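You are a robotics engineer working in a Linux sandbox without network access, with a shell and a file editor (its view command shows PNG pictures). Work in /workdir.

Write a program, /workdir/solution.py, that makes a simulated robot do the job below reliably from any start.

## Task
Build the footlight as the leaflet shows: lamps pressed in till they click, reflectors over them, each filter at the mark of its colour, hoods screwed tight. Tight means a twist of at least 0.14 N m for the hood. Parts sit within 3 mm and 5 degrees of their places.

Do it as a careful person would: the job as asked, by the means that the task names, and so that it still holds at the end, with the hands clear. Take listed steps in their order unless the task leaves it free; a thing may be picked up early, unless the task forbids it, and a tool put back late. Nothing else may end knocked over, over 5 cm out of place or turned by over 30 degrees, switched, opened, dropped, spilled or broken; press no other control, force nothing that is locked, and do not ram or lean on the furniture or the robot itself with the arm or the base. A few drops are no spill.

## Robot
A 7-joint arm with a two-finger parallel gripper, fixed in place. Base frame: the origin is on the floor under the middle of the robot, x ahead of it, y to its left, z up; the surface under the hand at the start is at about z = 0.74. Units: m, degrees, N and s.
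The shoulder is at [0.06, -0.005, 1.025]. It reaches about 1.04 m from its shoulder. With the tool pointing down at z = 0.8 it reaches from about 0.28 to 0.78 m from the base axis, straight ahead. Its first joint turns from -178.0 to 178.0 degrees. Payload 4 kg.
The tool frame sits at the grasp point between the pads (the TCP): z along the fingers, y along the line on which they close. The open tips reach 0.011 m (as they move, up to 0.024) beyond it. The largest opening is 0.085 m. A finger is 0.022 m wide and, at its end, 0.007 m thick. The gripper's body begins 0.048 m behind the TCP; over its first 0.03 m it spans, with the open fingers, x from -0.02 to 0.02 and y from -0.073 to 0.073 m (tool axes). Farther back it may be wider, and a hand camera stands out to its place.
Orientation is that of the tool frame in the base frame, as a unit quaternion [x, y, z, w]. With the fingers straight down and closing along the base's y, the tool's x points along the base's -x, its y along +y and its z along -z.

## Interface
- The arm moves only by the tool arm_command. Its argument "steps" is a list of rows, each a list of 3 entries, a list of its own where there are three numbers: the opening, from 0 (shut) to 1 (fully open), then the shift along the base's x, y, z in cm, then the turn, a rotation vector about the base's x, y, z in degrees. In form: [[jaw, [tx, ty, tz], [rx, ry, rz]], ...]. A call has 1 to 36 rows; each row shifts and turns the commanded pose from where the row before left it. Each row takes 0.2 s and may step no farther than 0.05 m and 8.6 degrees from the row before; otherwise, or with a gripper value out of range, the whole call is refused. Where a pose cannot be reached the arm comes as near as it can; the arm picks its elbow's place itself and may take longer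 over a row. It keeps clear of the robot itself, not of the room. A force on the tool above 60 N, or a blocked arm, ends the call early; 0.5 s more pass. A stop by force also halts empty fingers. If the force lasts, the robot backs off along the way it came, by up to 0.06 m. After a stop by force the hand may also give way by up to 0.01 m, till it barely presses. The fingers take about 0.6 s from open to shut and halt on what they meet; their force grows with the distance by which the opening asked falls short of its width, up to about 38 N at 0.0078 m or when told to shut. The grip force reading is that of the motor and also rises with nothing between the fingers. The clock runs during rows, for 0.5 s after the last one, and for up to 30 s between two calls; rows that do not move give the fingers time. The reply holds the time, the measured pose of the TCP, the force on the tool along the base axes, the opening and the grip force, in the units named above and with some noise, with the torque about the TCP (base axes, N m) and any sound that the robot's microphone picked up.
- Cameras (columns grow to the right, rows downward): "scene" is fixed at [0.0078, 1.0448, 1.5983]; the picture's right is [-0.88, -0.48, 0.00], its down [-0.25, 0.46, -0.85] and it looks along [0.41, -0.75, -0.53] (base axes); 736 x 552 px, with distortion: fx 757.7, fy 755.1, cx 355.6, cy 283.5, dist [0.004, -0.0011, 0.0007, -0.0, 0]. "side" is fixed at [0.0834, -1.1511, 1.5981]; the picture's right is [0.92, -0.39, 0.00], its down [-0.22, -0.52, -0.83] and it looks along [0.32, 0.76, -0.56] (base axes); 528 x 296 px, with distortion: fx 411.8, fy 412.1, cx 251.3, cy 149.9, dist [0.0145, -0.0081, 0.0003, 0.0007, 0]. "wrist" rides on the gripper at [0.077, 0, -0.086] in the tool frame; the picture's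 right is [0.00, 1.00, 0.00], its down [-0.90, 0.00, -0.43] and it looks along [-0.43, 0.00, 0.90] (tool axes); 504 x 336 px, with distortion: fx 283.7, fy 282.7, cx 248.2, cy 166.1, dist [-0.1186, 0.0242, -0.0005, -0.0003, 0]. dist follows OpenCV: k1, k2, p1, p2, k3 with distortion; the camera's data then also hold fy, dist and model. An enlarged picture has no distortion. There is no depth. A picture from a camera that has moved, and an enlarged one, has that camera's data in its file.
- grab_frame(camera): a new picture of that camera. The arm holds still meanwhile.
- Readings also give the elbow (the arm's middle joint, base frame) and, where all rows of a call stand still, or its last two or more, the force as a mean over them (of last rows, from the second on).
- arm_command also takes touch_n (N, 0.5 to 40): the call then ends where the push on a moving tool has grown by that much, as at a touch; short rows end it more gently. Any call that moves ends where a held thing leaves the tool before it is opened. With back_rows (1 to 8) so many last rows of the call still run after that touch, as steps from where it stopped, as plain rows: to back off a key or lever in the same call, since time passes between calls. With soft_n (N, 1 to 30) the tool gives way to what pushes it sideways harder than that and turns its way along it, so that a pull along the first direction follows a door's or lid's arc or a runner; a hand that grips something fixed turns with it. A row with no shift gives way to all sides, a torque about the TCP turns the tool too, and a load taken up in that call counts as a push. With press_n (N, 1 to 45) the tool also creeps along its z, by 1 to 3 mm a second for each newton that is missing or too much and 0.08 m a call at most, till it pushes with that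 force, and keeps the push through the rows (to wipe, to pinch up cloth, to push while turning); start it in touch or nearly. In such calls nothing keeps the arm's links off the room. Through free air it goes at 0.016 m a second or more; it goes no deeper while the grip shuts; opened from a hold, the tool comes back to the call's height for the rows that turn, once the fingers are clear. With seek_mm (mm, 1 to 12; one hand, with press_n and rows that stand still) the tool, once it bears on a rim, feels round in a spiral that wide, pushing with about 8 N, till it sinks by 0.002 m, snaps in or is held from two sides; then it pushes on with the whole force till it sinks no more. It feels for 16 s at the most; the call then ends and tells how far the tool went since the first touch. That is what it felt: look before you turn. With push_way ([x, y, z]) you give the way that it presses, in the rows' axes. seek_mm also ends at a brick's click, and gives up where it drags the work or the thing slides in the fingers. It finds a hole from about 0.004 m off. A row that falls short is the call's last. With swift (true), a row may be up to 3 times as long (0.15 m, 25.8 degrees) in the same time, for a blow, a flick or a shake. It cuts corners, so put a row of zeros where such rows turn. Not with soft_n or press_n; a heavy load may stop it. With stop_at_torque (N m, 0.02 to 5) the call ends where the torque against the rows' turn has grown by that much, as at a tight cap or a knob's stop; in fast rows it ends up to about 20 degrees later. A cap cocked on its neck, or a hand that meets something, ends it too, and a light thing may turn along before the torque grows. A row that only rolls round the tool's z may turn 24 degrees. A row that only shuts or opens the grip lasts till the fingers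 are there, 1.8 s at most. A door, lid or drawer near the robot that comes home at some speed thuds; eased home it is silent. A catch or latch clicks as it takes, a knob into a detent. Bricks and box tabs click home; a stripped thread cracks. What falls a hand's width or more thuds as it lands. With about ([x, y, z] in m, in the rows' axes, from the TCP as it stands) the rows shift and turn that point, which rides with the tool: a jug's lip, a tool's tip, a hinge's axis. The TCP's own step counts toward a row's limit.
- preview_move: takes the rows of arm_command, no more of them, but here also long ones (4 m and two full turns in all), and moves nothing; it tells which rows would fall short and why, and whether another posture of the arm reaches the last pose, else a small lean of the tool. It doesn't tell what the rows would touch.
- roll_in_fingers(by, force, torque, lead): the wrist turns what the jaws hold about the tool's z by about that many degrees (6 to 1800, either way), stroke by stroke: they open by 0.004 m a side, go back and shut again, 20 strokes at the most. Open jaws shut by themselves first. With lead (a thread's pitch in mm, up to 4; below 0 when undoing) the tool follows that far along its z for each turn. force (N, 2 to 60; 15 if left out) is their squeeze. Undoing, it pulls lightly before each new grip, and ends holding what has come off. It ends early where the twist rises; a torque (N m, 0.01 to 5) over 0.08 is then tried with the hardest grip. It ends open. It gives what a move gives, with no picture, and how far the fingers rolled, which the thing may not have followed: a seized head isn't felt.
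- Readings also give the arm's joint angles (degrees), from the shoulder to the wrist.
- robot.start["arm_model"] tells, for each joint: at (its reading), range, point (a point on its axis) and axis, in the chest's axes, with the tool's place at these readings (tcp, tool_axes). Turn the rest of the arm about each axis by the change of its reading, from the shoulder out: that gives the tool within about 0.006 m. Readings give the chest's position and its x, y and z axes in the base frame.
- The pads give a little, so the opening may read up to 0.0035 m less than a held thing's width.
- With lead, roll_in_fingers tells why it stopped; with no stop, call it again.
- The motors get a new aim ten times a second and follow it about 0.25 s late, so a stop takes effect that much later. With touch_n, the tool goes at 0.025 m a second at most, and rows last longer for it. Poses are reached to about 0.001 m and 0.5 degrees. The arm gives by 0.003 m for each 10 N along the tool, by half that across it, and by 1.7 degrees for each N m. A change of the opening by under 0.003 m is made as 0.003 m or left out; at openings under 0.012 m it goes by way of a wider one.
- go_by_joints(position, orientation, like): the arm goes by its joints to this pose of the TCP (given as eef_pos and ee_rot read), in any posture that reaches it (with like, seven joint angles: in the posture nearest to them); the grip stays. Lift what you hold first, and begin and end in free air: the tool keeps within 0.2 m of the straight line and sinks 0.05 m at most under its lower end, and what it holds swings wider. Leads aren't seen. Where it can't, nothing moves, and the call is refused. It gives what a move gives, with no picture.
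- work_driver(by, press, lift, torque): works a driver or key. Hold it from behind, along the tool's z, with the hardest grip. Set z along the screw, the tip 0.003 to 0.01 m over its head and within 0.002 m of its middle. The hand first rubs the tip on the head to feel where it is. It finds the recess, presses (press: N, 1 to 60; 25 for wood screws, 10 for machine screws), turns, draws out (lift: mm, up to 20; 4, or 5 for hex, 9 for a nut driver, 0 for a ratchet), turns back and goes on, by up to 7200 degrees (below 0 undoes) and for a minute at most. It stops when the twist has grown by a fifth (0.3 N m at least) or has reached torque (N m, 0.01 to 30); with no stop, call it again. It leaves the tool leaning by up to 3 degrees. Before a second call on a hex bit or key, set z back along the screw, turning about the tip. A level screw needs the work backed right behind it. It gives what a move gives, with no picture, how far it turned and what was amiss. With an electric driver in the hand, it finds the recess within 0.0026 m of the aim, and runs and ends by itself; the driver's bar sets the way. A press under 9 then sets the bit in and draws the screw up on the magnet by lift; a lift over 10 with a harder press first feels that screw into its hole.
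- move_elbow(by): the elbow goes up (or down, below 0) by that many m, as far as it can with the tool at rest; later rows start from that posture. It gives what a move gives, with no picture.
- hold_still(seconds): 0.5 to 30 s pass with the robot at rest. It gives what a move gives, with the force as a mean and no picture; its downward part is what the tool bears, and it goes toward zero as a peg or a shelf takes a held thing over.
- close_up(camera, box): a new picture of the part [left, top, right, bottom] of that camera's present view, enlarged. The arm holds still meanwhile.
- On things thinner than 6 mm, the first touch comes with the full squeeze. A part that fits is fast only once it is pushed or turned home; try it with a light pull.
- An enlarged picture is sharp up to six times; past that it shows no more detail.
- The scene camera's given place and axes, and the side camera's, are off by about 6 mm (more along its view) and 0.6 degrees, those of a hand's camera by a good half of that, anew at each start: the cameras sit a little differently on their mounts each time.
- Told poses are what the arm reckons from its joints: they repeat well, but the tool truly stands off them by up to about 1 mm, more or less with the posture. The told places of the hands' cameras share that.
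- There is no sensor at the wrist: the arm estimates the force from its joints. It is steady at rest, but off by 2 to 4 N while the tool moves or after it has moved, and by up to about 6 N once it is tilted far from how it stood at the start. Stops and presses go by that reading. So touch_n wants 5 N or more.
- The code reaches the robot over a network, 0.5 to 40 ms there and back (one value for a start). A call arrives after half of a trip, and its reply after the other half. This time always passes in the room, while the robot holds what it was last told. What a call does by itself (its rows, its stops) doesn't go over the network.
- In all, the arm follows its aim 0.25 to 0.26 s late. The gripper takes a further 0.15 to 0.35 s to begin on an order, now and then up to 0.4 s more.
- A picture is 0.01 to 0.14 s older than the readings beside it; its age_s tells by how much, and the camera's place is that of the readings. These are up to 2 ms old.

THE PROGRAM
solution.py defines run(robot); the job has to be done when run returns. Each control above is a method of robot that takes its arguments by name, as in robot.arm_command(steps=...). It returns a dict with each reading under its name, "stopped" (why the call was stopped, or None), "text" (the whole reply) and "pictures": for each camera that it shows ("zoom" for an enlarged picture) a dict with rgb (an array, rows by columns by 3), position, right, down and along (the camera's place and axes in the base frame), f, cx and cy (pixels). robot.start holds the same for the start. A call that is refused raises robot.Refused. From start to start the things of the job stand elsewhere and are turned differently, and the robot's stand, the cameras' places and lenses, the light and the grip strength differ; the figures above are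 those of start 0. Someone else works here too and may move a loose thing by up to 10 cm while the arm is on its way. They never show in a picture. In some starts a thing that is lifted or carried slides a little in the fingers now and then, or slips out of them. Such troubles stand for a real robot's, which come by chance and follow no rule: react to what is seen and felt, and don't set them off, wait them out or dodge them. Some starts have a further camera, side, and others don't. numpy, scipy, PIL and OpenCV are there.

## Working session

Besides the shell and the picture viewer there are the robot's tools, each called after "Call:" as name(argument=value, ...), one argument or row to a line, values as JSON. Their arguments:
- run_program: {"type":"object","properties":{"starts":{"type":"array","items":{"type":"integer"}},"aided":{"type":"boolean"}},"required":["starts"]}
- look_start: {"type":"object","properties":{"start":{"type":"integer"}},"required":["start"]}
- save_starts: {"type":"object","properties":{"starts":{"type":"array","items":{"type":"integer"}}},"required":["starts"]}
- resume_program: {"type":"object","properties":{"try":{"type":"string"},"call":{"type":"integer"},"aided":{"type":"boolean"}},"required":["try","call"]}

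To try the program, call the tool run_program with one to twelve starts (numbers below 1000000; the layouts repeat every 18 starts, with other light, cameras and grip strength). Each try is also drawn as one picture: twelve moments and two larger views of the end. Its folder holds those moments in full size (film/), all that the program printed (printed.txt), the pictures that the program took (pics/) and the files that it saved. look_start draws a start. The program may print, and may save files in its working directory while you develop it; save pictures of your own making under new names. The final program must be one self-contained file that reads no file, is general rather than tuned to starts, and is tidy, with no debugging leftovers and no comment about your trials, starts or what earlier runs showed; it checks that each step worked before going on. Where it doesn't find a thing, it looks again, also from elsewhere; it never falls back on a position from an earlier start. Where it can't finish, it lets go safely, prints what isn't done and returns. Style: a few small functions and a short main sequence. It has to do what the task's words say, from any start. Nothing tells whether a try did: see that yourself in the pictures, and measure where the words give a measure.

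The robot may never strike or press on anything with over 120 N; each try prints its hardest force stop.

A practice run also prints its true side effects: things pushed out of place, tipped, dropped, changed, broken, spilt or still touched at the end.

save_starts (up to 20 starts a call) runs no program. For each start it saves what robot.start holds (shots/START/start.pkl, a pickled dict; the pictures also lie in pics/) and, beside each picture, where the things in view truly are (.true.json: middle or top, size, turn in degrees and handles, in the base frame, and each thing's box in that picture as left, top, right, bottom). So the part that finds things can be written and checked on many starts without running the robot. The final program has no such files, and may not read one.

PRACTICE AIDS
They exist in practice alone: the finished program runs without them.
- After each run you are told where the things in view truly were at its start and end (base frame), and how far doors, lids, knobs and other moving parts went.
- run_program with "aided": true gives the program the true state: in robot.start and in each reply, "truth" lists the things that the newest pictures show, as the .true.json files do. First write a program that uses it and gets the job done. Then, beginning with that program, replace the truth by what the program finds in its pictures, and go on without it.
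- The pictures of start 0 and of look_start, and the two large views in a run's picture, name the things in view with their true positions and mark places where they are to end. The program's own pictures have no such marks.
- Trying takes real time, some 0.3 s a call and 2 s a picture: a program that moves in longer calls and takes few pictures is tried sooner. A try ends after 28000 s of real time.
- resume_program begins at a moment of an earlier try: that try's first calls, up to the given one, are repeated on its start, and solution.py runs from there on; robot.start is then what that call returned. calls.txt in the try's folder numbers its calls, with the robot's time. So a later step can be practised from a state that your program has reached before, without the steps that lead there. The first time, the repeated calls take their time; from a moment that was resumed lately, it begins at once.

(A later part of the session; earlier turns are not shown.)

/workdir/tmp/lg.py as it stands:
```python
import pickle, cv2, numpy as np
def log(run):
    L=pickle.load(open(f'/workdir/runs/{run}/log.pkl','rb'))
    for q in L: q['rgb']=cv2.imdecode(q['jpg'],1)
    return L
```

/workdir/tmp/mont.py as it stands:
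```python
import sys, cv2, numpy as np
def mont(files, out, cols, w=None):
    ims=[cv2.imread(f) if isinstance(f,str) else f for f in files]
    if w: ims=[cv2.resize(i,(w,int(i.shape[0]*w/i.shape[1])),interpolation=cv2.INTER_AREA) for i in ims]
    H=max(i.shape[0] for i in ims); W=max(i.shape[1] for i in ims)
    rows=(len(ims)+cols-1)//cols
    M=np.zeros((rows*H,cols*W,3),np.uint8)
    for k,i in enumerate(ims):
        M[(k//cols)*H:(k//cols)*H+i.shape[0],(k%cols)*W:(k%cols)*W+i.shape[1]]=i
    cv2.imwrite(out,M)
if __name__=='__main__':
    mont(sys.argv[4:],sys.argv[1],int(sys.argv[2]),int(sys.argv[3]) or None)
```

```bash
cd /workdir && cat src/v2/e_job.py
```

```text
# ---------------------------------------------------------------- grips

# Heights in mm: of the finger tips over a standing part's lower end, and of the pads along a lying part.
TIPS = {"lamp": 12, "reflector": 10, "filter": 3, "hood": 28}
PADS = {"lamp": 19, "reflector": 25.5, "filter": 18.5, "hood": 43.5}
SLACK = 10 * MM
YAWS = range(-135, 136, 15)
TILTS = (-15, 0, 15, 30, 45, 60)
# The (yaw, tilt) of views from above and of slanting ones.
PLUMBS = [(0, 0), (0, 20), (0, 40)]
SLANTS = [(45, -25), (60, -25), (-135, -25), (45, 58), (30, 58), (20, 65)]


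def in_hand(part, pose):
    """The part in the tool frame, once the fingers have shut on it."""
    held = part.moved(-pose[:3]).moved(0, attitude(*pose[3:]).T)
    axis = held.axis if endwise(held) else unit(held.axis * (1 - Y))
    return replace(held, foot=held.middle * (1 - Y) - axis * held.length / 2, axis=axis)


def endwise(held):
    """Whether the fingers hold the part by its ends or corner to corner."""
    return abs(held.axis[1]) > 0.4


def width(held):
    radii, heights = MM * np.array(PROFILE[held.kind]).T
    sides, levels = radii * np.hypot(*held.axis[::2]), heights * held.axis[1]
    return (sides + levels).max() + (sides - levels).max()


def upright_tilt(held):
    """The hand's tilt at which the held part stands upright."""
    return 90 if endwise(held) else np.degrees(np.arctan2(held.axis[0], -held.axis[2]))


def regrips(held):
    """How often the part has to be put down before the hand can set it upright."""
    return (abs(upright_tilt(held) - 5) + 33) // 90


def grasp(part, yaw, tilt):
    """The pose in which the fingers, shut on the part, end at the right height."""
    turn, held = attitude(yaw, tilt), in_hand(part, np.array([0, 0, 0, yaw, tilt]))
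    corner = 11 * MM * abs(turn[2]).sum()
    if part.standing:
        pads = part.middle + part.axis / part.axis[2] * (TIPS[part.kind] * MM + corner - part.length / 2)
    else:
        ends, flanks = part.middle + (part.radius - 8 * MM) * UP, part.foot + part.axis * PADS[part.kind] * MM
        pads = ends if endwise(held) else flanks
        pads[2] = max(pads[2], part.bottom + 1.5 * MM + corner)
    return np.array([*pads - turn[:, 2] * (tip_reach(width(held)) - 11 * MM), yaw, tilt])


def grasps(part):
    """Ways to take the part. One that lies close to something can also be pinched aslant and off centre."""
    if part.standing:
        return [grasp(part, bearing(part.foot) + yaw, tilt) for yaw in YAWS for tilt in TILTS]
    square = [grasp(part, bearing(part.axis) + yaw, tilt) for yaw in range(0, 360, 90) for tilt in TILTS]
    aslant = [grasp(part, bearing(part.axis) + yaw, 0) for yaw in range(0, 360, 15) if 15 < yaw % 180 < 165]
    return square + [pose + [*side * MM * heading(pose[3]), 0, 0] for pose in aslant for side in (-9, -5, 0, 5, 9)]


def setting(held, foot, yaw):
    """The pose in which the held part stands upright on a place."""
    return np.array([*foot - attitude(yaw, upright_tilt(held)) @ held.foot, yaw, upright_tilt(held)])


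def layings(held, spot, yaw):
    """The poses that leave the held part standing or lying on a spot."""
    for tilt in wrapped(upright_tilt(held) + np.arange(0, 360, 90)):
        if -52 < tilt < 70:
            part = held.moved(0, attitude(yaw, tilt))
            yield np.array([*spot - at_height(part.middle, part.bottom), yaw, tilt])


# ---------------------------------------------------------------- the job

STEPS = ["lamp", "click", "reflector", "filter", "hood", "twist"]
# The leaflet's picture to which each step belongs.
STAGE = dict(zip(STEPS, [2, 2, 3, 4, 5, 5]))
# The height of a part's foot over the boss after each step, in mm.
SEAT = {"lamp": 3.7, "click": 2.5, "reflector": 0.3, "filter": 35.2, "hood": -1, "twist": -6.7}
# How far under and over that height a part may stop when it is put on, in mm.
DEPTHS = {"lamp": (-2.4, 2.5), "reflector": (-4, 3.5), "filter": (-3, 7), "hood": (-4, 3.5)}
# The least score of a part that is really there. On a socket it has to be told from the like rings under it.
SURE = {"socket": 0.5, "lamp": 0.35, "reflector": 0.45, "filter": 0.45, "hood": 0.45}
SURE_SEATED = {"lamp": 0.35, "reflector": 0.57, "filter": 0.57, "hood": 0.57}


def on_socket(socket, step):
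    """The part of this step, as it sits afterwards."""
    kind = {"click": "lamp", "twist": "hood"}.get(step, step)
    return Part(kind, socket.foot + SEAT[step] * MM * UP, colour=socket.colour if kind == "filter" else "")


def alike(parts, model):
    return [part for part in parts if (part.kind, part.colour) == (model.kind, model.colour)]


class Job:
    """Knows each socket's finished steps, the map of the table, and the held part in the tool frame."""

    def __init__(self, robot):
        self.arm = Arm(robot)
        self.done = {}
        self.bench = self.held = None
        self.parting = self.arm.tcp
        self.rounds = self.mishaps = self.retries = 0
        self.chance = np.random.default_rng(0)

    # Planning

    def left(self):
        """The sockets' steps that are still to do, in the leaflet's order."""
        steps = [(socket, step) for socket, done in self.done.items() for step in STEPS[len(done):]]
        return sorted(steps, key=lambda entry: STAGE[entry[1]])

    def missing(self):
        """The parts that are still needed and not on the map."""
        needed = [on_socket(socket, step) for socket, step in self.left() if step in PROFILE]
        return [part for number, part in enumerate(needed)
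                if len(alike(needed[:number], part)) >= len(alike(self.bench.parts, part))]

    def stacks(self, *but):
        return [part for socket, steps in self.done.items() if socket not in but
                for part in [socket, *(on_socket(socket, step) for step in steps)]]

    def relief(self, *but):
        """Everything that is in the way, leaving out some loose parts or a socket's stack."""
        if not self.bench:
            return Relief(np.zeros(GRID.shape[:2], np.float32), [])
        loose = [part for part in self.bench.parts if part not in but] + [Part("hood", at) for at in self.bench.blots]
        return Relief(self.bench.fixed, loose + self.stacks(*but))

    def effort(self, pose, opening, relief):
        """How awkward a pose is for the arm and the hand; infinite where it can't be."""
        least, most = np.sort(self.arm.stretch(np.array([pose, raised(pose, max(0, CRUISE - pose[2]))])))
        if least < 0.24 or most > 0.72 or abs(polar(pose)[3]) > 140 or opening > WIDEST:
            return np.inf
        room = relief.room(placed(hand_points(round(opening, 3)), pose))
        strain = max(0, most - 0.68) + max(0, 0.38 - least) + (room < 2)
        return 0.4 * abs(pose[4]) + 0.05 * abs(polar(pose)[3]) + 300 * strain - 3 * room if room else np.inf

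    def choose(self, poses, effort):
        """The least awkward of the poses that the arm reaches; on a retry, others get their chance."""
        if self.arm.wound and not self.held:
            self.arm.unwind()
        efforts = np.array([effort(pose) for pose in poses]) + 10 * self.retries * self.chance.random(len(poses))
        for best in np.argsort(efforts)[:12]:
            if efforts[best] < np.inf and self.arm.can_follow([*route(self.arm.pose, poses[best]), poses[best]]):
                return poses[best]
        raise Mishap("there is no room for the hand")

    def grasp_effort(self, part, relief):
        def effort(pose):
            held = in_hand(part, pose)
            awkward = 50 * regrips(held) + endwise(held) * (120 - 100 * abs(held.axis[1]) + 3000 * abs(held.middle[0]))
            return self.effort(pose, width(held) + 4 * MM, relief) + awkward
        return effort

    def can_take(self, part, relief):
        return min(map(self.grasp_effort(part, relief), grasps(part))) < np.inf

    def ways(self, goal):
        """Ways for the held part to over the goal, those first from which it could fall least far."""
        relief, start, ways = self.relief(), self.arm.pose, []
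        load = self.held.points(10)
        body = np.vstack([load, hand_points(round(width(self.held), 3))[::3]])
        vias = GRID[::25, ::25][self.bench.inland[::25, ::25] > 0.1]
        vias = vias[apart(vias, start) + apart(vias, goal) < apart(start, goal) + 0.25]
        for via, straighten in itertools.product([start, *vias], (0, 1)):
            way = track(start, via, goal, straighten)
            points = placed(body, way)
            needed = way[:, 2] + (np.maximum(relief.under(points), TABLE) + 0.02 - points[..., 2]).max(1)
            needed = ndimage.maximum_filter1d(needed, 3)
            falls = needed - way[:, 2] + points[:, :len(load), 2].min(1) - TABLE
            falls += 0.1 * (self.bench.fixed[cell_of(way)] > 0)
            way[:, 2] = needed
            if 0.24 < self.arm.stretch(way).min() and self.arm.stretch(way).max() < 0.725:
                ways.append(((falls + 0.02).sum() + 0.5 * straighten, way))
        return [way for _, way in sorted(ways, key=lambda entry: entry[0])]

    # Looking

    def look_round(self):
        """Pictures of the whole table, each time from somewhat other places."""
        self.rounds += 1
        self.arm.unwind()
        self.arm.grip(4 * MM)
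        pictures, rows = [], [(0.4, 0), (0.53, 21), (0.66, 42)]
        for azimuth in np.array([-48, -20, 8, 36]) + wrapped((self.rounds - 1) * 137) / 25:
            for radius, tilt in rows:
                self.arm.move(np.array([*heading(azimuth)[:2] * radius, TABLE + 0.34, azimuth, tilt]))
                pictures.append(self.arm.overview())
            rows.reverse()
        return pictures

    def measure_housing(self, sockets):
        """Measure the sockets, or what covers them, from two sides, which also shows how the camera sits."""
        arm, sightings = self.arm, []
        done = list(self.done.values()) or [[] for _ in sockets]
        for yaw, distance, numbers in [(0, 0.3, [1]), (-80, 0.2, [0, 1, 2, 3]), (80, 0.2, [3, 2, 1, 0])]:
            for number in numbers:
                socket, steps = sockets[number], done[number]
                top = on_socket(socket, steps[-1]) if "reflector" in steps else socket
                go = arm.travel if number == numbers[0] else arm.move
                go(viewing(top.middle, bearing(top.foot) + yaw, -8 if yaw else 0, distance))
                view = arm.look(top)
                seen = fit_in_depth(view, top, range(-16, 17, 4), reach=12 * MM)
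                if seen.score < SURE["socket"]:
                    raise Mishap("a socket is not clearly seen")
                sightings.append((number, view, socket.foot + seen.foot - top.foot))
        arm.mount, feet = calibrate(sightings, len(sockets))
        self.done = {replace(socket, foot=foot): steps for socket, foot, steps in zip(sockets, feet, done)}

    def map_table(self):
        """Look over the table, and measure the housing unless it stands where it is known to."""
        pictures = self.look_round()
        sockets = Survey(pictures, self.arm.mount).sockets()
        if not sockets and not self.done:
            raise Mishap("the housing is not to be seen")
        if not self.done or any(apart(new.foot, old.foot) > 7 * MM for new, old in zip(sockets, self.done)):
            self.measure_housing(sockets)
        self.bench = Bench(Survey(pictures, self.arm.mount), list(self.done), self.stacks())

    def map_first(self):
        """Map the table; only the parts that lie will need a closer look."""
        self.map_table()
        for part in self.bench.parts:
            part.score = float(part.standing)

    def map_again(self):
        """Map the table anew, and take a closer look at the parts that have not stayed put."""
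        known = [part for part in self.bench.parts if part.score]
        self.map_table()
        for part in list(self.bench.parts):
            same = [old for old in known if old.kind == part.kind and apart(old.middle, part.middle) < 8 * MM]
            seen = same[0] if same else self.inspect(part)
            self.bench.parts.remove(part)
            if seen:
                self.bench.parts.append(seen)
            else:
                self.bench.blots.append(at_height(part.middle, TABLE))

    def face(self, part, attitudes):
        """Bring the camera before the part, in the best of some (yaw, tilt) off the way out to it."""
        relief = self.relief()
        poses = [viewing(part.middle, bearing(part.middle) + yaw, tilt, 0.26) for yaw, tilt in attitudes]
        self.arm.travel(self.choose(poses, lambda pose: self.effort(pose, self.arm.opening, relief)))

    def colour_of(self, part, views):
        """The colour that a filter shows; other parts have none."""
        colour = np.mean([view.colour(part) for view in views], 0) - self.bench.white
        return str(tint(colour, COLOURS)) if part.kind == "filter" else ""

    def inspect(self, part, reach=16 * MM):
        """Find how a part rests near where it is thought to be; None if it isn't there."""
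        def view_from(attitudes):
            self.face(part, attitudes)
            view = self.arm.look(part, reach + 0.015)
            view.discount([other for other in known if apart(other.middle, part.middle) < 0.15])
            return view

        known = self.stacks() + [other for other in self.bench.parts if other.score]
        ground = np.maximum(self.bench.fixed[apart(GRID, part.middle) < reach], TABLE)
        levels = [level for level in (TABLE, RACK, DECK) if (abs(ground - level) < 0.1 * MM).any()] or [TABLE]
        seats = [BOSS + SEAT[part.kind] * MM] * (DECK in levels)
        part = part.resting(at_height(part.middle, np.mean(levels + seats)), X)
        if part.kind == "lamp" and DECK not in levels:
            seen = fit_at_rest([view_from(PLUMBS)], part, [TABLE], reach)
            if seen.score > SURE["lamp"] + 0.1 and not seen.standing:
                return seen
        views = [view_from([(side * yaw, tilt) for yaw, tilt in SLANTS]) for side in (-1, 1)]
        seen = fit_at_rest(views, part, levels + seats, reach)
        if seen.score < SURE[part.kind] + 0.1 and part.kind != "lamp":
            leaning = fit_leaning(views, part, levels, reach)
            seen = leaning if leaning.score > SURE[part.kind] + 0.1 else seen
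        return replace(seen, colour=self.colour_of(seen, views)) if seen.score > SURE[part.kind] else None

    def confirm(self, part):
        """The part as it is seen now. A lamp in the hand's shadow shows too faintly to be measured."""
        seen = fit([self.arm.look(part)], [part], pivots=[] if part.standing else [UP], reach=6 * MM)
        if seen.score < (0.17 if part.kind == "lamp" else 0.38):
            raise Mishap(f"the {part.kind} is not where it was")
        return seen if seen.score > 0.4 else part

    def check_held(self):
        """Measure how far the held part has slid and swung in the fingers."""
        arm = self.arm
        part, across = self.held.moved(arm.tcp, arm.tool), arm.tool[:, 1]
        slid = [part.moved(-slide * MM * UP) for slide in range(0, 25, 4)]
        if part.kind == "lamp":
            seen = fit([arm.look(part)], slid[:3], (UP, 0.3 * across), reach=2 * MM)
        else:
            seen = fit([arm.look(part, 20 * MM)], slid, (UP, 0.3 * across), [across], reach=2 * MM)
        if seen.score > SURE[part.kind]:
            self.held = seen.moved(-arm.tcp).moved(0, arm.tool.T)
        elif part.kind != "lamp":
            raise Mishap(f"the {part.kind} sits askew in the fingers")

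    def misfit(self, part):
        """How far the part is seen off its place; infinite if it isn't there."""
        view = self.arm.look(part)
        seen = fit_in_depth(view, part, [-6, -3, 0, 3], pivots=[X, Y], reach=6 * MM)
        if seen.score < SURE_SEATED[part.kind] or self.colour_of(seen, [view]) != part.colour:
            return np.inf
        above, leaning = seen.middle[2] - part.middle[2], np.hypot(*seen.axis[:2]) * part.radius
        return max(apart(seen.middle, part.middle), above, -above - 3.5 * MM, leaning)

    # Handling

    def pick(self, part):
        """Shut the fingers on the part, looking again on the way down."""
        arm, relief = self.arm, self.relief()
        pose = self.choose(grasps(part), self.grasp_effort(part, relief))
        gap = width(in_hand(part, pose))
        hand = placed(hand_points(round(gap + 4 * MM, 3)), pose)
        arm.rise()
        arm.grip(gap + min((2 + relief.room(hand)) * MM, SLACK))
        arm.travel(raised(pose, part.points(6)[:, 2].max() + 0.012 - hand[:, 2].min()))
        for _ in range(2):
            seen = self.confirm(part)
            turn = 0 if part.standing else wrapped(bearing(seen.axis) - bearing(part.axis))
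            place = seen.middle + Rotation.from_euler("z", turn, degrees=True).apply(pose[:3] - part.middle)
            part, pose = seen, np.array([*place, pose[3] + turn, pose[4]])
            if apart(pose, arm.tcp) > 0.7 * MM or abs(turn) > 2:
                arm.move(np.array([*pose[:2], arm.aim[2], *pose[3:]]))
            if arm.tcp[2] > pose[2] + 1.5 * MM and arm.lower(pose) > 2 * MM:
                raise Mishap(f"the fingers met something beside the {part.kind}")
        arm.grip(0)
        self.held = in_hand(part, arm.pose)
        if not (arm.gripping if endwise(self.held) else abs(arm.gap - gap) < 3 * MM):
            self.let_go()
            raise Mishap(f"the {part.kind} is not well in the fingers")

    def carry(self, goal):
        for way in self.ways(goal)[:20]:
            if self.arm.can_follow(way):
                return self.arm.move(*way)
        self.arm.travel(raised(goal, max(0, CRUISE - goal[2])))

    def let_go(self):
        part = self.held.moved(self.arm.tcp, self.arm.tool)
        self.arm.grip(max(width(self.held), self.arm.gap) + SLACK)
        self.held, self.parting = None, part.middle
        return replace(part, score=0.0)

    def put_aside(self):
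        """Put the held part on a bare place, so that it is well to be taken up again."""
        relief, held = self.relief(), self.held

        def effort(pose):
            part = held.moved(pose[:3], attitude(*pose[3:]))
            again = pose if part.standing else grasp(part, bearing(-part.axis), 45)
            amiss = abs(part.axis[2] - (part.kind != "lamp")) + 2 * apart(pose, self.arm.tcp)
            opening = min(2 * part.radius + 0.04, WIDEST)
            return 100 * amiss + self.effort(pose, opening, relief) + self.effort(again, opening, relief)

        handy = (self.bench.bare > 0.05) & (self.bench.inland > 0.12) & (abs(apart(GRID, 0 * UP) - 0.55) < 0.1)
        spots = sorted(GRID[::10, ::10][handy[::10, ::10]], key=lambda spot: apart(spot, self.arm.tcp))
        poses = [pose for spot in spots[:120:4] for yaw in YAWS for pose in layings(held, spot, bearing(spot) + yaw)]
        pose = self.choose(poses, effort)
        self.carry(pose)
        self.arm.lower(raised(pose, -0.5 * MM))
        part = self.let_go()
        self.bench.parts.append(part)
        return part

    def claim(self, part):
        """Strike a part off the map, and take a closer look if it isn't known how it rests."""
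        self.bench.parts.remove(part)
        self.bench.blots = [at for at in self.bench.blots if apart(at, part.middle) > 0.04]
        seen = part if part.score else self.inspect(part)
        if not seen:
            raise Mishap(f"the {part.kind} is not where it was")
        return seen

    def take(self, part):
        """Take up a loose part; a neighbour that leaves no room for the hand is put aside first."""
        part = self.claim(part)
        near = [other for other in self.bench.parts if apart(other.middle, part.middle) < 0.1]
        if not self.can_take(part, self.relief()) and self.can_take(part, self.relief(*near)):
            self.bench.parts.append(part)
            self.pick(self.claim(min(near, key=lambda other: apart(other.middle, part.middle) - other.radius)))
            self.put_aside()
            self.bench.parts.remove(part)
        self.pick(part)

    def fetch(self, wanted):
        """Take up such a part, held so that it can be set upright."""
        fitting = alike(self.bench.parts, wanted)
        if not fitting:
            raise Mishap(f"no {wanted.kind} is to be seen")
        self.take(min(fitting, key=lambda part: np.hypot(*part.foot[:2])))
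        for _ in range(4):
            if not regrips(self.held):
                return
            self.take(self.put_aside())
        raise Mishap(f"the {wanted.kind} can't be turned upright")

    def insert(self, pose):
        """Lower the held part to its pose, feeling round if it lands on a rim; tells whether it can be let go."""
        arm, kind = self.arm, self.held.kind
        least, most = MM * np.array(DEPTHS[kind])
        arm.sounds = ""
        left = arm.lower(raised(pose, least - 0.6 * MM)) + least - 0.6 * MM
        if left > most and arm.gripping:
            felt = arm.press(9, np.zeros((6, 3)), seek_mm=5)["stopped"] or ""
            left = arm.tcp[2] - pose[2]
            if kind == "lamp" and "sank" in felt:
                left = min(left, 0)
        return not arm.gripping or left < most and (left > least or kind != "lamp")

    def put_on(self, part, socket):
        """Bring the held part to its place on the socket and let go."""
        arm, relief = self.arm, self.relief(socket)
        poses = [setting(self.held, part.foot, bearing(part.foot) + yaw) for yaw in YAWS]
        pose = self.choose(poses, lambda pose: self.effort(pose, width(self.held) + SLACK, relief))
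        entry = self.relief().under(part.foot) - part.foot[2] + 5 * MM
        self.carry(pose)
        for _ in range(2):
            self.check_held()
            pose = setting(self.held, part.foot, pose[3])
            arm.move(raised(pose, entry + 0.01), raised(pose, entry))
            if self.insert(pose):
                self.let_go()
                return arm.move(raised(arm.pose, 0.045))
            arm.move(raised(arm.pose, pose[2] + entry + 0.015 - arm.tcp[2]))
        raise Mishap(f"the {part.kind} does not go in")

    def over(self, part, socket, opening, turns=(0,)):
        """The yaw in which the hand can take the part from straight above, also when turned."""
        relief = self.relief(socket)
        poses = [grasp(part, bearing(part.foot) + yaw, 0) for yaw in YAWS]
        return self.choose(poses, lambda pose: sum(self.effort(pose + [0, 0, 0, turn, 0], opening, relief)
                                                   for turn in turns))[3]

    def settle(self, part, socket):
        """The part's misfit as seen from above. One that sits askew is first centred by a pinch from two sides."""
        arm, opening = self.arm, 2 * part.radius + SLACK + 4 * MM
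        yaw = self.over(part, socket, opening - 4 * MM, turns=(0, 90))
        poses = [raised(grasp(part, yaw + turn, 0), -6 * MM * (part.kind == "filter")) for turn in (0, 90)]
        arm.rise()
        arm.grip(opening)
        arm.travel(raised(poses[0], 0.05))
        misfit = self.misfit(part)
        if misfit < 2.2 * MM or misfit == np.inf:
            return misfit
        for pose in poses:
            arm.travel(raised(pose, 0.05))
            arm.lower(pose)
            arm.grip(2 * part.radius - 2 * MM)
            arm.grip(opening)
        arm.move(raised(arm.pose, 0.05))
        return self.misfit(part)

    def add(self, socket, step):
        part = on_socket(socket, step)
        self.fetch(part)
        self.put_on(part, socket)
        if self.misfit(part) > 2.2 * MM and self.settle(part, socket) > 3.5 * MM:
            raise Mishap(f"the {part.kind} is not in its place")

    def press_home(self, socket, step):
        """Press the lamp with the shut fingers, harder and harder, till it clicks."""
        arm, lamp = self.arm, on_socket(socket, step)
        pose = np.array([*lamp.foot + (lamp.length + tip_reach(0)) * UP, self.over(lamp, socket, 0), 0])
        arm.grip(0)
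        arm.travel(raised(pose, 0.012))
        if "snap" not in arm.sounds and arm.lower(raised(pose, -4 * MM)) < 1 * MM:
            self.done[socket].pop()
            raise Mishap("the lamp is not in its socket")
        circle = np.diff([0 * UP, *map(heading, range(0, 360, 60)), 0 * UP], axis=0)
        for force, rocking in [(15, 0), (25, 0), (35, 0), (45, 0), (45, 1.5), (30, 2.5), (45, 2.5)]:
            if "snap" not in arm.sounds:
                drift = (arm.tcp - pose[:3] - 0.1 * MM * np.array(arm.reading["force"])) * (1 - UP)
                arm.press(force, [-drift, *circle * rocking * MM])
        arm.move(raised(pose, 0.03))
        if "snap" not in arm.sounds:
            raise Mishap("the lamp has not clicked")

    def screw(self, socket, step):
        """Screw the hood down till it is tight."""
        arm, hood = self.arm, on_socket(socket, "hood")
        opening = 2 * hood.radius + SLACK
        pose = raised(grasp(hood, self.over(hood, socket, opening), 0), 9 * MM)
        arm.travel(raised(pose, 0.036))
        if arm.lower(pose) > 2 * MM:
            raise Mishap("the fingers met something beside the hood")
        tight = any("torque" in (arm.roll(1200)["stopped"] or "") for _ in range(3))
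        arm.grip(opening)
        arm.move(raised(arm.pose, 0.05))
        if not tight or self.misfit(on_socket(socket, step)) > 3.2 * MM:
            raise Mishap("the hood is not down and tight")

    # Mishaps

    def review(self):
        """See whether a loose part has been knocked off its socket."""
        for socket, steps in self.done.items():
            if steps[-1:] in (["reflector"], ["filter"]) and self.settle(on_socket(socket, steps[-1]), socket) > 0.01:
                steps.pop()

    def search(self, lost):
        """Look for a part that the map lacks: at the blots, where the fingers last parted, and on the housing."""
        def nearest(places):
            return sorted(places, key=lambda at: apart(at, self.parting))[:4]

        places = [(at, 16 * MM) for at in nearest(self.bench.blots) if self.bench.inland[cell_of(at)] > 0.01]
        places += [(at, 45 * MM) for at in (self.parting, *nearest(socket.foot for socket in self.done))]
        for at, reach in places:
            with contextlib.suppress(Mishap):
                part = self.inspect(lost.resting(at, UP), reach)
                if part:
                    return part

    def retrieve(self, part):
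        """Put a found part on the map. One on the housing is taken off, unless it fell into its place."""
        for socket, steps in self.done.items():
            seat = on_socket(socket, part.kind)
            due = STEPS[len(steps):][:1] == [part.kind] and alike([seat], part)
            if due and np.linalg.norm(part.foot - seat.foot) < 8 * MM and self.settle(seat, socket) < 3.5 * MM:
                return steps.append(part.kind)
        self.bench.parts = [other for other in self.bench.parts if apart(other.middle, part.middle) > 0.015] + [part]
        if part.bottom > DECK - 0.01:
            self.take(part)
            self.put_aside()

    def free_hand(self):
        """Put down what is held, if it is still there."""
        if self.held:
            self.arm.grip(0)
            if self.arm.gripping:
                self.put_aside()
            else:
                self.let_go()

    def recover(self):
        """After a mishap: free the hand, map the table anew, and find what has fallen."""
        self.free_hand()
        if self.bench:
            self.map_again()
            for part in filter(None, map(self.search, self.missing())):
                self.retrieve(part)
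            self.review()

    def persist(self, action):
        """Do something; after a mishap, set things right and try again."""
        for attempt in range(min(8, 40 - self.mishaps)):
            self.retries = attempt
            try:
                if attempt:
                    self.recover()
                return action()
            except (Mishap, self.arm.robot.Refused) as mishap:
                self.mishaps += 1
                print("Mishap:", mishap)
        raise Mishap("too many mishaps")

    def next_step(self):
        socket, step = self.left()[0]
        {"click": self.press_home, "twist": self.screw}.get(step, self.add)(socket, step)
        self.done[socket].append(step)

    def give_up(self):
        """Put down what is held and tell what is left to do."""
        with contextlib.suppress(Mishap, self.arm.robot.Refused):
            self.free_hand()
        if self.held:
            self.arm.lower(raised(self.arm.pose, max(TABLE - self.arm.tcp[2], -0.17)))
            self.let_go()
        left = [f"{step} at the {socket.colour} mark" for socket, step in self.left()]
        print("Not done:", ", ".join(left) or "everything")


def run(robot):
    warnings.simplefilter("ignore", RuntimeWarning)
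    job = Job(robot)
    try:
        job.persist(job.map_first)
        while job.left():
            job.persist(job.next_step)
    except Mishap:
        job.give_up()
    job.arm.rise()
```

```bash
cd /workdir && cat tmp/s44.py tmp/s45.py tmp/jb.py tmp/env.py tmp/s26.py; cat src/v2/z_dev.py; ls runs | tail -12; cat runs/031_start68/printed.txt; ls tmp/p68 | wc -l
```

```text
import sys,cv2,glob
from mont import mont
ims=[]
for i in sys.argv[4].split(','):
    im=cv2.imread(f'{sys.argv[1]}/%03d_zoom.png'%int(i)); im=cv2.resize(im,(504,336)); cv2.putText(im,i,(6,30),0,1,(0,255,0),2); ims.append(im)
mont(ims,'/workdir/tmp/o.png',int(sys.argv[2]),int(sys.argv[3]))
from env import *
from lg import log
import json
L=log('032_start68'); mount=L[-1]['mount']
def pic(i):
    d={k:np.array(v) for k,v in json.load(open('p68/%03d_zoom.json'%i)).items()}; d['rgb']=cv2.imread('p68/%03d_zoom.png'%i)[...,::-1].copy()
    q=L[0]; C=np.column_stack([q['right'],q['down'],q['along']]); d['tool']=np.column_stack([d['right'],d['down'],d['along']])@C.T@q['tool']
    d['tcp']=d['position']-d['tool']@q['tool'].T@(q['position']-q['tcp']); return d
if __name__=='__main__':
  n=heading(110); c=np.array([.468,-.221,0]); a=heading(20)
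  for i in (101,107,178,442,495,633,686,749,787):
    d=pic(i); T=d['tool']; tip=d['tcp']+T[:,2]*.023
    print(i,d['tcp'],'yaw %.0f tilt %.0f'%(bearing(T[:,1])+90,np.degrees(np.arcsin(T[2,0]))),'tip from wall %.1f along %.1f'%(((tip-c)@n-.055)/MM,(tip-c)@a/MM))
  for ids in ([214],[436],[158,162],[167,172],[218,224]):
    r=fit_at_rest([View(pic(i),mount) for i in ids],Part('lamp',0*UP).resting(np.array([.394,-.173,TABLE]),X),[TABLE] if len(ids)==1 else [TABLE,DECK],.016)
    print(ids,'%.2f'%r.score,r.middle,r.axis,'from wall %.1f along %.1f'%(((r.middle-c)@n-.055)/MM,(r.middle-c)@a/MM))
from env import *
from lg import log
class FakeArm(Arm):
    def __init__(s,pose=np.array([.45,0,.95,0,0])):
        s.shoulder=np.array([0.06,-0.005,1.025]); s.opening=0.03; s.mount=np.zeros(6); s.set(pose)
    def set(s,pose): s.reading=dict(eef_pos=pose[:3],ee_rot=Rotation.from_matrix(attitude(*pose[3:])).as_quat(),finger_gap=0.02)
    def can_follow(s,p): return True
def job_of(run,k=0):
    L=log(run); P=[q for q in L if q['where'].endswith('look_round')]
    mount=[q['mount'] for q in L if 'mount' in q][-1]
    j=Job.__new__(Job); j.arm=FakeArm(); j.arm.mount=mount
    socks=Survey(P[:12],mount).sockets(); j.done={s:[] for s in socks}
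    j.bench=Bench(Survey(P[12*k:12*k+12],mount),socks,[]); j.held=None
    return j,L
import sys,glob,time; sys.path[:0]=['/workdir/tmp']
from data import *
from mont import mont
exec(''.join(open(f).read() for f in sorted(glob.glob('/workdir/src/v2/[a-y]_*.py'))))
warnings.simplefilter('ignore')
np.set_printoptions(precision=3,suppress=True,linewidth=170)
MOUNTS=pickle.load(open('/workdir/tmp/mounts.pkl','rb'))
def pics(s):
    S,C,T=load(s)
    for p in S: p['tcp'],p['tool']=p['p'],p['R']
    return S,T
PAL=dict(red=(0,0,255),green=(0,200,0),blue=(255,0,0),yellow=(0,255,255),table=(120,160,185),wood=(0,110,230),pale=(255,255,255),grey=(110,110,110),black=(20,20,20),unseen=(90,0,90))
def paint(names):
    im=np.zeros(names.shape+(3,),np.uint8)
    for k,c in PAL.items(): im[names==k]=c
    return im
from jb import *
rng=np.random.default_rng(0)
for s in range(int(sys.argv[1]),int(sys.argv[2])):
    P,T=pics(s); m=MOUNTS[s]; m=m[0] if isinstance(m,tuple) else m
    S=Survey(P,m); H=[t for t in T if 'housing' in t['name']][0]; socks=[Part('socket',np.array([*H['centre'][:2],BOSS])+heading(H['yaw'])*PITCH*k,colour='red') for k in (-1.5,-.5,.5,1.5)]
    j=Job.__new__(Job); j.arm=FakeArm(); j.done={k:[] for k in socks}; j.bench=Bench(S,socks,[]); j.held=None
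    for n,p in enumerate(j.bench.parts):
        if p.kind=='lamp' and not p.standing:
            t=min((t for t in T if t['name']=='lamp'),key=lambda t:apart(np.array(t['centre']),p.middle))
            if apart(np.array(t['centre']),p.middle)>0.015: print('notruth',end=' '); continue
            yaw=t.get('yaw_deg',t.get('turn',t.get('yaw')))
            j.bench.parts[n]=p.resting(np.array([*t['centre'][:2],TABLE]),heading(yaw))
    out=[]
    def best(p,*but):
        R=j.relief(p,*but); G=grasps(p); e=j.grasp_effort(p,R); E=[e(g) for g in G]; g=G[np.argmin(E)]; h=in_hand(p,g)
        return min(E),g,h,R.room(placed(hand_points(round(width(h)+4*MM,3)),g))
    for p in j.bench.parts:
        E,g,h,room=best(p)
        if E==np.inf: out.append(p.kind[0]+':NONE')
        elif room<10 or regrips(h): out.append('%s:r%d%s%s'%(p.kind[0],room,'R'*int(regrips(h)),'e%.1f'%abs(h.axis[1]) if endwise(h) else ''))
    # lamps anywhere close to the rack or housing
    near=ndimage.distance_transform_edt(j.bench.fixed==0)*CELL; spots=GRID[(near>8*MM)&(near<22*MM)&(GRID[...,0]<0.72)&(GRID[...,0]>0.33)]; bad=n=0
    loose=list(j.bench.parts); j.bench.parts=[]; j.bench.blots=[]
    while n<12:
        p=Part('lamp',0*UP).resting(spots[rng.integers(len(spots))],heading(rng.uniform(0,360)))
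        if (j.bench.fixed[cell_of(p.points(2))]>0).any(): continue
        n+=1; bad+=best(p)[0]==np.inf
    print(s,len(loose),*out,'| close lamps failing %d/%d'%(bad,n),flush=True)


# ======== development logging only
import pickle as _pk, time as _tm, traceback as _tb, builtins as _bi
np.set_printoptions(precision=1, suppress=True, linewidth=200)
_T = open("trace.txt", "w"); _LOG = []; _S = {"n": 0, "depth": 0, "where": []}
def _say(*a): _bi.print(*a, file=_T, flush=True)
def print(*a):
    _bi.print("#%d" % _S["n"], *a); _say("!!!", *a)
_SKIP = ('t','eef_pos','ee_rot','force','moment','finger_gap','grasp_force','stopped','text','pictures','truth','joint angles','elbow','chest position','chest axes',"joints allow a turn about the tool's z of",'every row is in reach')
class _Robot:
    def __init__(s, r): s._r = r; s.start = r.start; s.Refused = r.Refused
    def __getattr__(s, name):
        def call(**k):
            _S["n"] += 1
            l = getattr(s._r, name)(**k)
            if name == "close_up": return l
            opt = {a: b for a, b in k.items() if a not in ("steps", "position", "orientation", "like", "push_way")}
            rest = {a: b for a, b in l.items() if a not in _SKIP}
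            if name == "preview_move":
                if rest: _say("  #%d preview" % _S["n"], rest)
            else:
                _say("  #%d" % _S["n"], name[:4], len(k.get("steps", [])), opt or "", "t%.0f" % l["t"], np.array(l["eef_pos"]) * 1000, "F", np.array(l.get("force", 0)), "gap %.1f" % (l["finger_gap"] * 1000), "q", [int(j) for j in l["joint angles"]], l["stopped"] or "", rest or "")
            return l
        return call
def _keep(pic):
    if "id" not in pic:
        pic["id"] = len(_LOG); q = dict(pic); q["jpg"] = cv2.imencode(".jpg", q.pop("rgb"), [1, 96, cv2.IMWRITE_JPEG_SAMPLING_FACTOR, cv2.IMWRITE_JPEG_SAMPLING_FACTOR_444])[1]
        q["fits"] = []; q["where"] = "/".join(_S["where"]); q["n"] = _S["n"]; _LOG.append(q)
    return _LOG[pic["id"]]
_fit = fit
def _logfit(views, g, r, t, reach=None):
    for view in views:
        q = _keep(view.picture); q["mount"] = _S["job"].arm.mount; q["fits"].append((r.kind, r.foot, r.axis, r.score)); q["guess"] = (g.kind, g.foot, g.axis); q["nviews"] = len(views); q["reach"] = reach
    _say("    fit[%d]" % q["id"], q["where"].split("/")[-1], r.kind, "%.2f" % r.score, r.middle * 1000, "d", (r.middle - g.middle) * 1000, "ax", (r.axis * 100).astype(int), "%.0fs" % (_tm.process_time() - t))
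    return q
def fit(views, guesses, *a, **k):
    t = _tm.process_time(); r = _fit(views, guesses, *a, **k)
    if not _S.get("quiet"): _logfit(views, _S.get("nominal", guesses[0]), r, t)
    return r
_far = fit_at_rest
def fit_at_rest(views, part, levels, reach, *a):
    t = _tm.process_time(); _S["quiet"] = 1; r = _far(views, part, levels, reach, *a); _S["quiet"] = 0
    q = _logfit(views, part, r, t, reach); q["levels"] = levels; q["stacks"] = [(p.kind, p.foot) for p in _S["job"].stacks()]
    return r
_fl = fit_leaning
def fit_leaning(views, part, levels, reach, *a):
    t = _tm.process_time(); _S["quiet"] = 1; r = _fl(views, part, levels, reach, *a); _S["quiet"] = 0
    _logfit(views, part, r, t, reach)
    return r
_fid = fit_in_depth
def fit_in_depth(view, part, *a, **k):
    _S["nominal"] = part; r = _fid(view, part, *a, **k); del _S["nominal"]; return r
def _wrap(cls, name):
    f = getattr(cls, name)
    def g(s, *a, **k):
        _S["where"].append(name); t = _tm.process_time()
        if name not in ("confirm", "check_held", "choose", "misfit", "ways"): _say("==", name, *[x if isinstance(x, str) else "%s %s %s" % (x.kind, x.colour, x.middle * 1000) for x in a if isinstance(x, (str, Part))])
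        if name == "carry": _S["drop"] = _RNG.random() < INJECT * (0.3 if "recover" in _S["where"] or _S.get("last") else 1); _S["last"] = _S["drop"]
        try:
            r = f(s, *a, **k)
            if name == "look_round":
                for p in r: _keep(p)["mount"] = s.arm.mount
            if name == "choose": _say("    chose psi %.0f tilt %.0f stretch %.2f %.0fs" % (*polar(r)[3:], s.arm.stretch(r), _tm.process_time() - t))
            if name == "ways": _say("    ways", len(r), "%.0fs" % (_tm.process_time() - t), *([(placed(s.held.points(10), r[0])[..., 2].min(1) * 100 - 74).round().astype(int)] if r else []))
            if name in ("map_first", "map_again") and s.bench:
                _say("    mount", s.arm.mount * [1e3, 1e3, 1e3, 573, 573, 573], [(p.colour, p.foot * 1000) for p in s.done])
                _say("    parts", *["%s%s%s%s" % (p.colour[:1], p.kind[0], "?" * int(not p.score), (p.middle * 1000).astype(int)[:2]) for p in s.bench.parts], "blots", *[(b * 1000).astype(int)[:2] for b in s.bench.blots])
            return r
        finally:
            _S["where"].pop()
            if name == "carry": _S["drop"] = False
    setattr(cls, name, g)
for _n in "look_round measure_housing map_first map_again confirm inspect check_held choose pick put_aside fetch put_on press_home screw recover misfit settle carry ways search review retrieve".split():
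    if hasattr(Job, _n): _wrap(Job, _n)
INJECT = 0.0
_RNG = np.random.default_rng(_tm.time_ns() % 2 ** 32)
_cmd = Arm.command
def _command(s, rows, **k):
    if _S.get("drop") and len(rows) > 2:
        _S["drop"] = False; n = int(_RNG.integers(1 if _RNG.random() < 0.6 else max(1, len(rows) - 5), len(rows))); j = min((s.gap + 0.012) / 0.085, 1)
        s.note(s.robot.arm_command(steps=[[0, *r] for r in rows[:max(n - 2, 0)]] + [[j, *r] for r in rows[max(n - 2, 0):n + 1]]))
        s.aim, s.aim_turn = s.tcp, Rotation.from_matrix(s.tool)
        s.reading["stopped"] = "INJECTED drop of %s in row %d/%d at %s" % (_S["job"].held.kind, n, len(rows), (s.tcp * 1000).astype(int)); return s.reading
    return _cmd(s, rows, **k)
Arm.command = _command
MISLEAD = 0
_ns = Job.next_step
def _next(s):
    n = len(s.left())
    if MISLEAD and not s.retries and n in _S.setdefault("at", [int(_RNG.choice(k)) for k in ([24, 22, 20, 18], [16, 15, 14, 13], [12, 11, 10, 9], [8, 6, 4, 2])]):
        d = heading(_RNG.uniform(0, 360)) * _RNG.uniform(0.012, 0.04); _S["at"].remove(n); print("MISLED by", d * 1000, s.left()[0][1])
        for k in s.done: k.foot = k.foot + d
        s.bench.fixed = np.roll(s.bench.fixed, (d[:2] / CELL).round().astype(int), (0, 1))
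    return _ns(s)
Job.next_step = _next
_init = Job.__init__
def _i(s, r): _init(s, r); _S["job"] = s
Job.__init__ = _i
_run = run
def run(robot):
    t = _tm.time()
    try: _run(_Robot(robot))
    except Exception:
        _say(_tb.format_exc()); _bi.print(_tb.format_exc()[-600:])
    _pk.dump(_LOG, open("log.pkl", "wb")); _bi.print("real %.0f s, cpu %.0f s" % (_tm.time() - t, _tm.process_time()))
029_start59
029_start60
029_start63
030_start54
030_start57
031_start67
031_start68
031_start69
031_start70
031_start72
031_start73
032_start68
Mishap: the lamp is not where it was
Mishap: the fingers met something beside the lamp
Mishap: no lamp is to be seen
Mishap: the lamp is not where it was
Mishap: the lamp is not where it was
Mishap: no lamp is to be seen
Mishap: the lamp is not where it was
Mishap: the lamp is not where it was
Mishap: the lamp is not where it was
Mishap: the lamp is not where it was
Not done: lamp at the red mark, click at the red mark, reflector at the yellow mark, reflector at the blue mark, reflector at the green mark, reflector at the red mark, filter at the yellow mark, filter at the blue mark, filter at the green mark, filter at the red mark, hood at the yellow mark, twist at the yellow mark, hood at the blue mark, twist at the blue mark, hood at the green mark, twist at the green mark, hood at the red mark, twist at the red mark
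436
```

```bash
cd /workdir/tmp && python3 s45.py && python3 s44.py p68 4 400 101,107,178,214,436,442,495,633 && ls ../runs/031_start68 && grep -n "" ../runs/031_start68/calls.txt | sed -n 170,215p | cut -c1-220
```

```text
101 [ 0.465 -0.099  0.912] yaw -12 tilt -0 tip from wall 61.1 along 39.6
107 [ 0.463 -0.089  0.792] yaw -87 tilt 45 tip from wall 55.5 along 35.5
178 [ 0.392 -0.17   0.791] yaw -72 tilt 0 tip from wall 18.4 along -53.9
442 [ 0.394 -0.174  0.79 ] yaw -71 tilt 0 tip from wall 14.3 along -53.7
495 [ 0.394 -0.173  0.791] yaw -71 tilt 0 tip from wall 15.0 along -53.1
633 [ 0.394 -0.174  0.79 ] yaw -71 tilt 0 tip from wall 14.3 along -53.6
686 [ 0.394 -0.173  0.79 ] yaw -70 tilt -0 tip from wall 15.2 along -53.7
749 [ 0.394 -0.173  0.79 ] yaw -71 tilt -0 tip from wall 15.8 along -53.3
787 [ 0.394 -0.173  0.79 ] yaw -71 tilt -0 tip from wall 15.4 along -53.3
[214] 0.45 [ 0.394 -0.173  0.748] [0.947 0.322 0.   ] from wall 15.3 along -53.1
[436] 0.46 [ 0.394 -0.173  0.748] [0.945 0.327 0.   ] from wall 15.3 along -52.7
[158, 162] 0.30 [ 0.396 -0.174  0.748] [0.951 0.308 0.   ] from wall 13.7 along -51.4
[167, 172] 0.28 [ 0.396 -0.174  0.748] [0.945 0.326 0.   ] from wall 13.8 along -51.3
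[218, 224] 0.32 [ 0.395 -0.173  0.748] [0.939 0.343 0.   ] from wall 15.4 along -52.5
calls.txt
film
film.png
pics
printed.txt
solution.py
170:170 251.2 s arm_command
171:171 251.2 s close_up
172:172 252.6 s arm_command
173:173 252.6 s close_up
174:174 254.7 s arm_command
175:175 254.7 s close_up
176:176 256.1 s arm_command
177:177 256.1 s close_up
178:178 257.4 s arm_command
179:179 257.4 s close_up
180:180 271.1 s preview_move
181:181 275.4 s arm_command
182:182 276.1 s arm_command
183:183 276.1 s close_up
184:184 277.9 s preview_move
185:185 281.1 s arm_command
186:186 281.8 s arm_command
187:187 281.8 s close_up
188:188 281.9 s preview_move
189:189 282.7 s arm_command
190:190 287.2 s arm_command
191:191 287.9 s arm_command
192:192 287.9 s close_up
193:193 291.5 s preview_move
194:194 292.3 s arm_command
195:195 295.0 s arm_command
196:196 295.7 s arm_command
197:197 295.7 s close_up
198:198 297.5 s preview_move
199:199 300.6 s arm_command
200:200 301.3 s arm_command
201:201 301.4 s close_up
202:202 301.4 s preview_move
203:203 302.1 s arm_command
204:204 306.5 s arm_command
205:205 307.2 s arm_command
206:206 307.2 s close_up
207:207 311.0 s preview_move
208:208 311.9 s arm_command
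209:209 314.6 s arm_command
210:210 315.3 s arm_command
211:211 315.4 s close_up
212:212 320.2 s preview_move
213:213 322.9 s arm_command
214:214 323.6 s arm_command
215:215 323.7 s close_up
```

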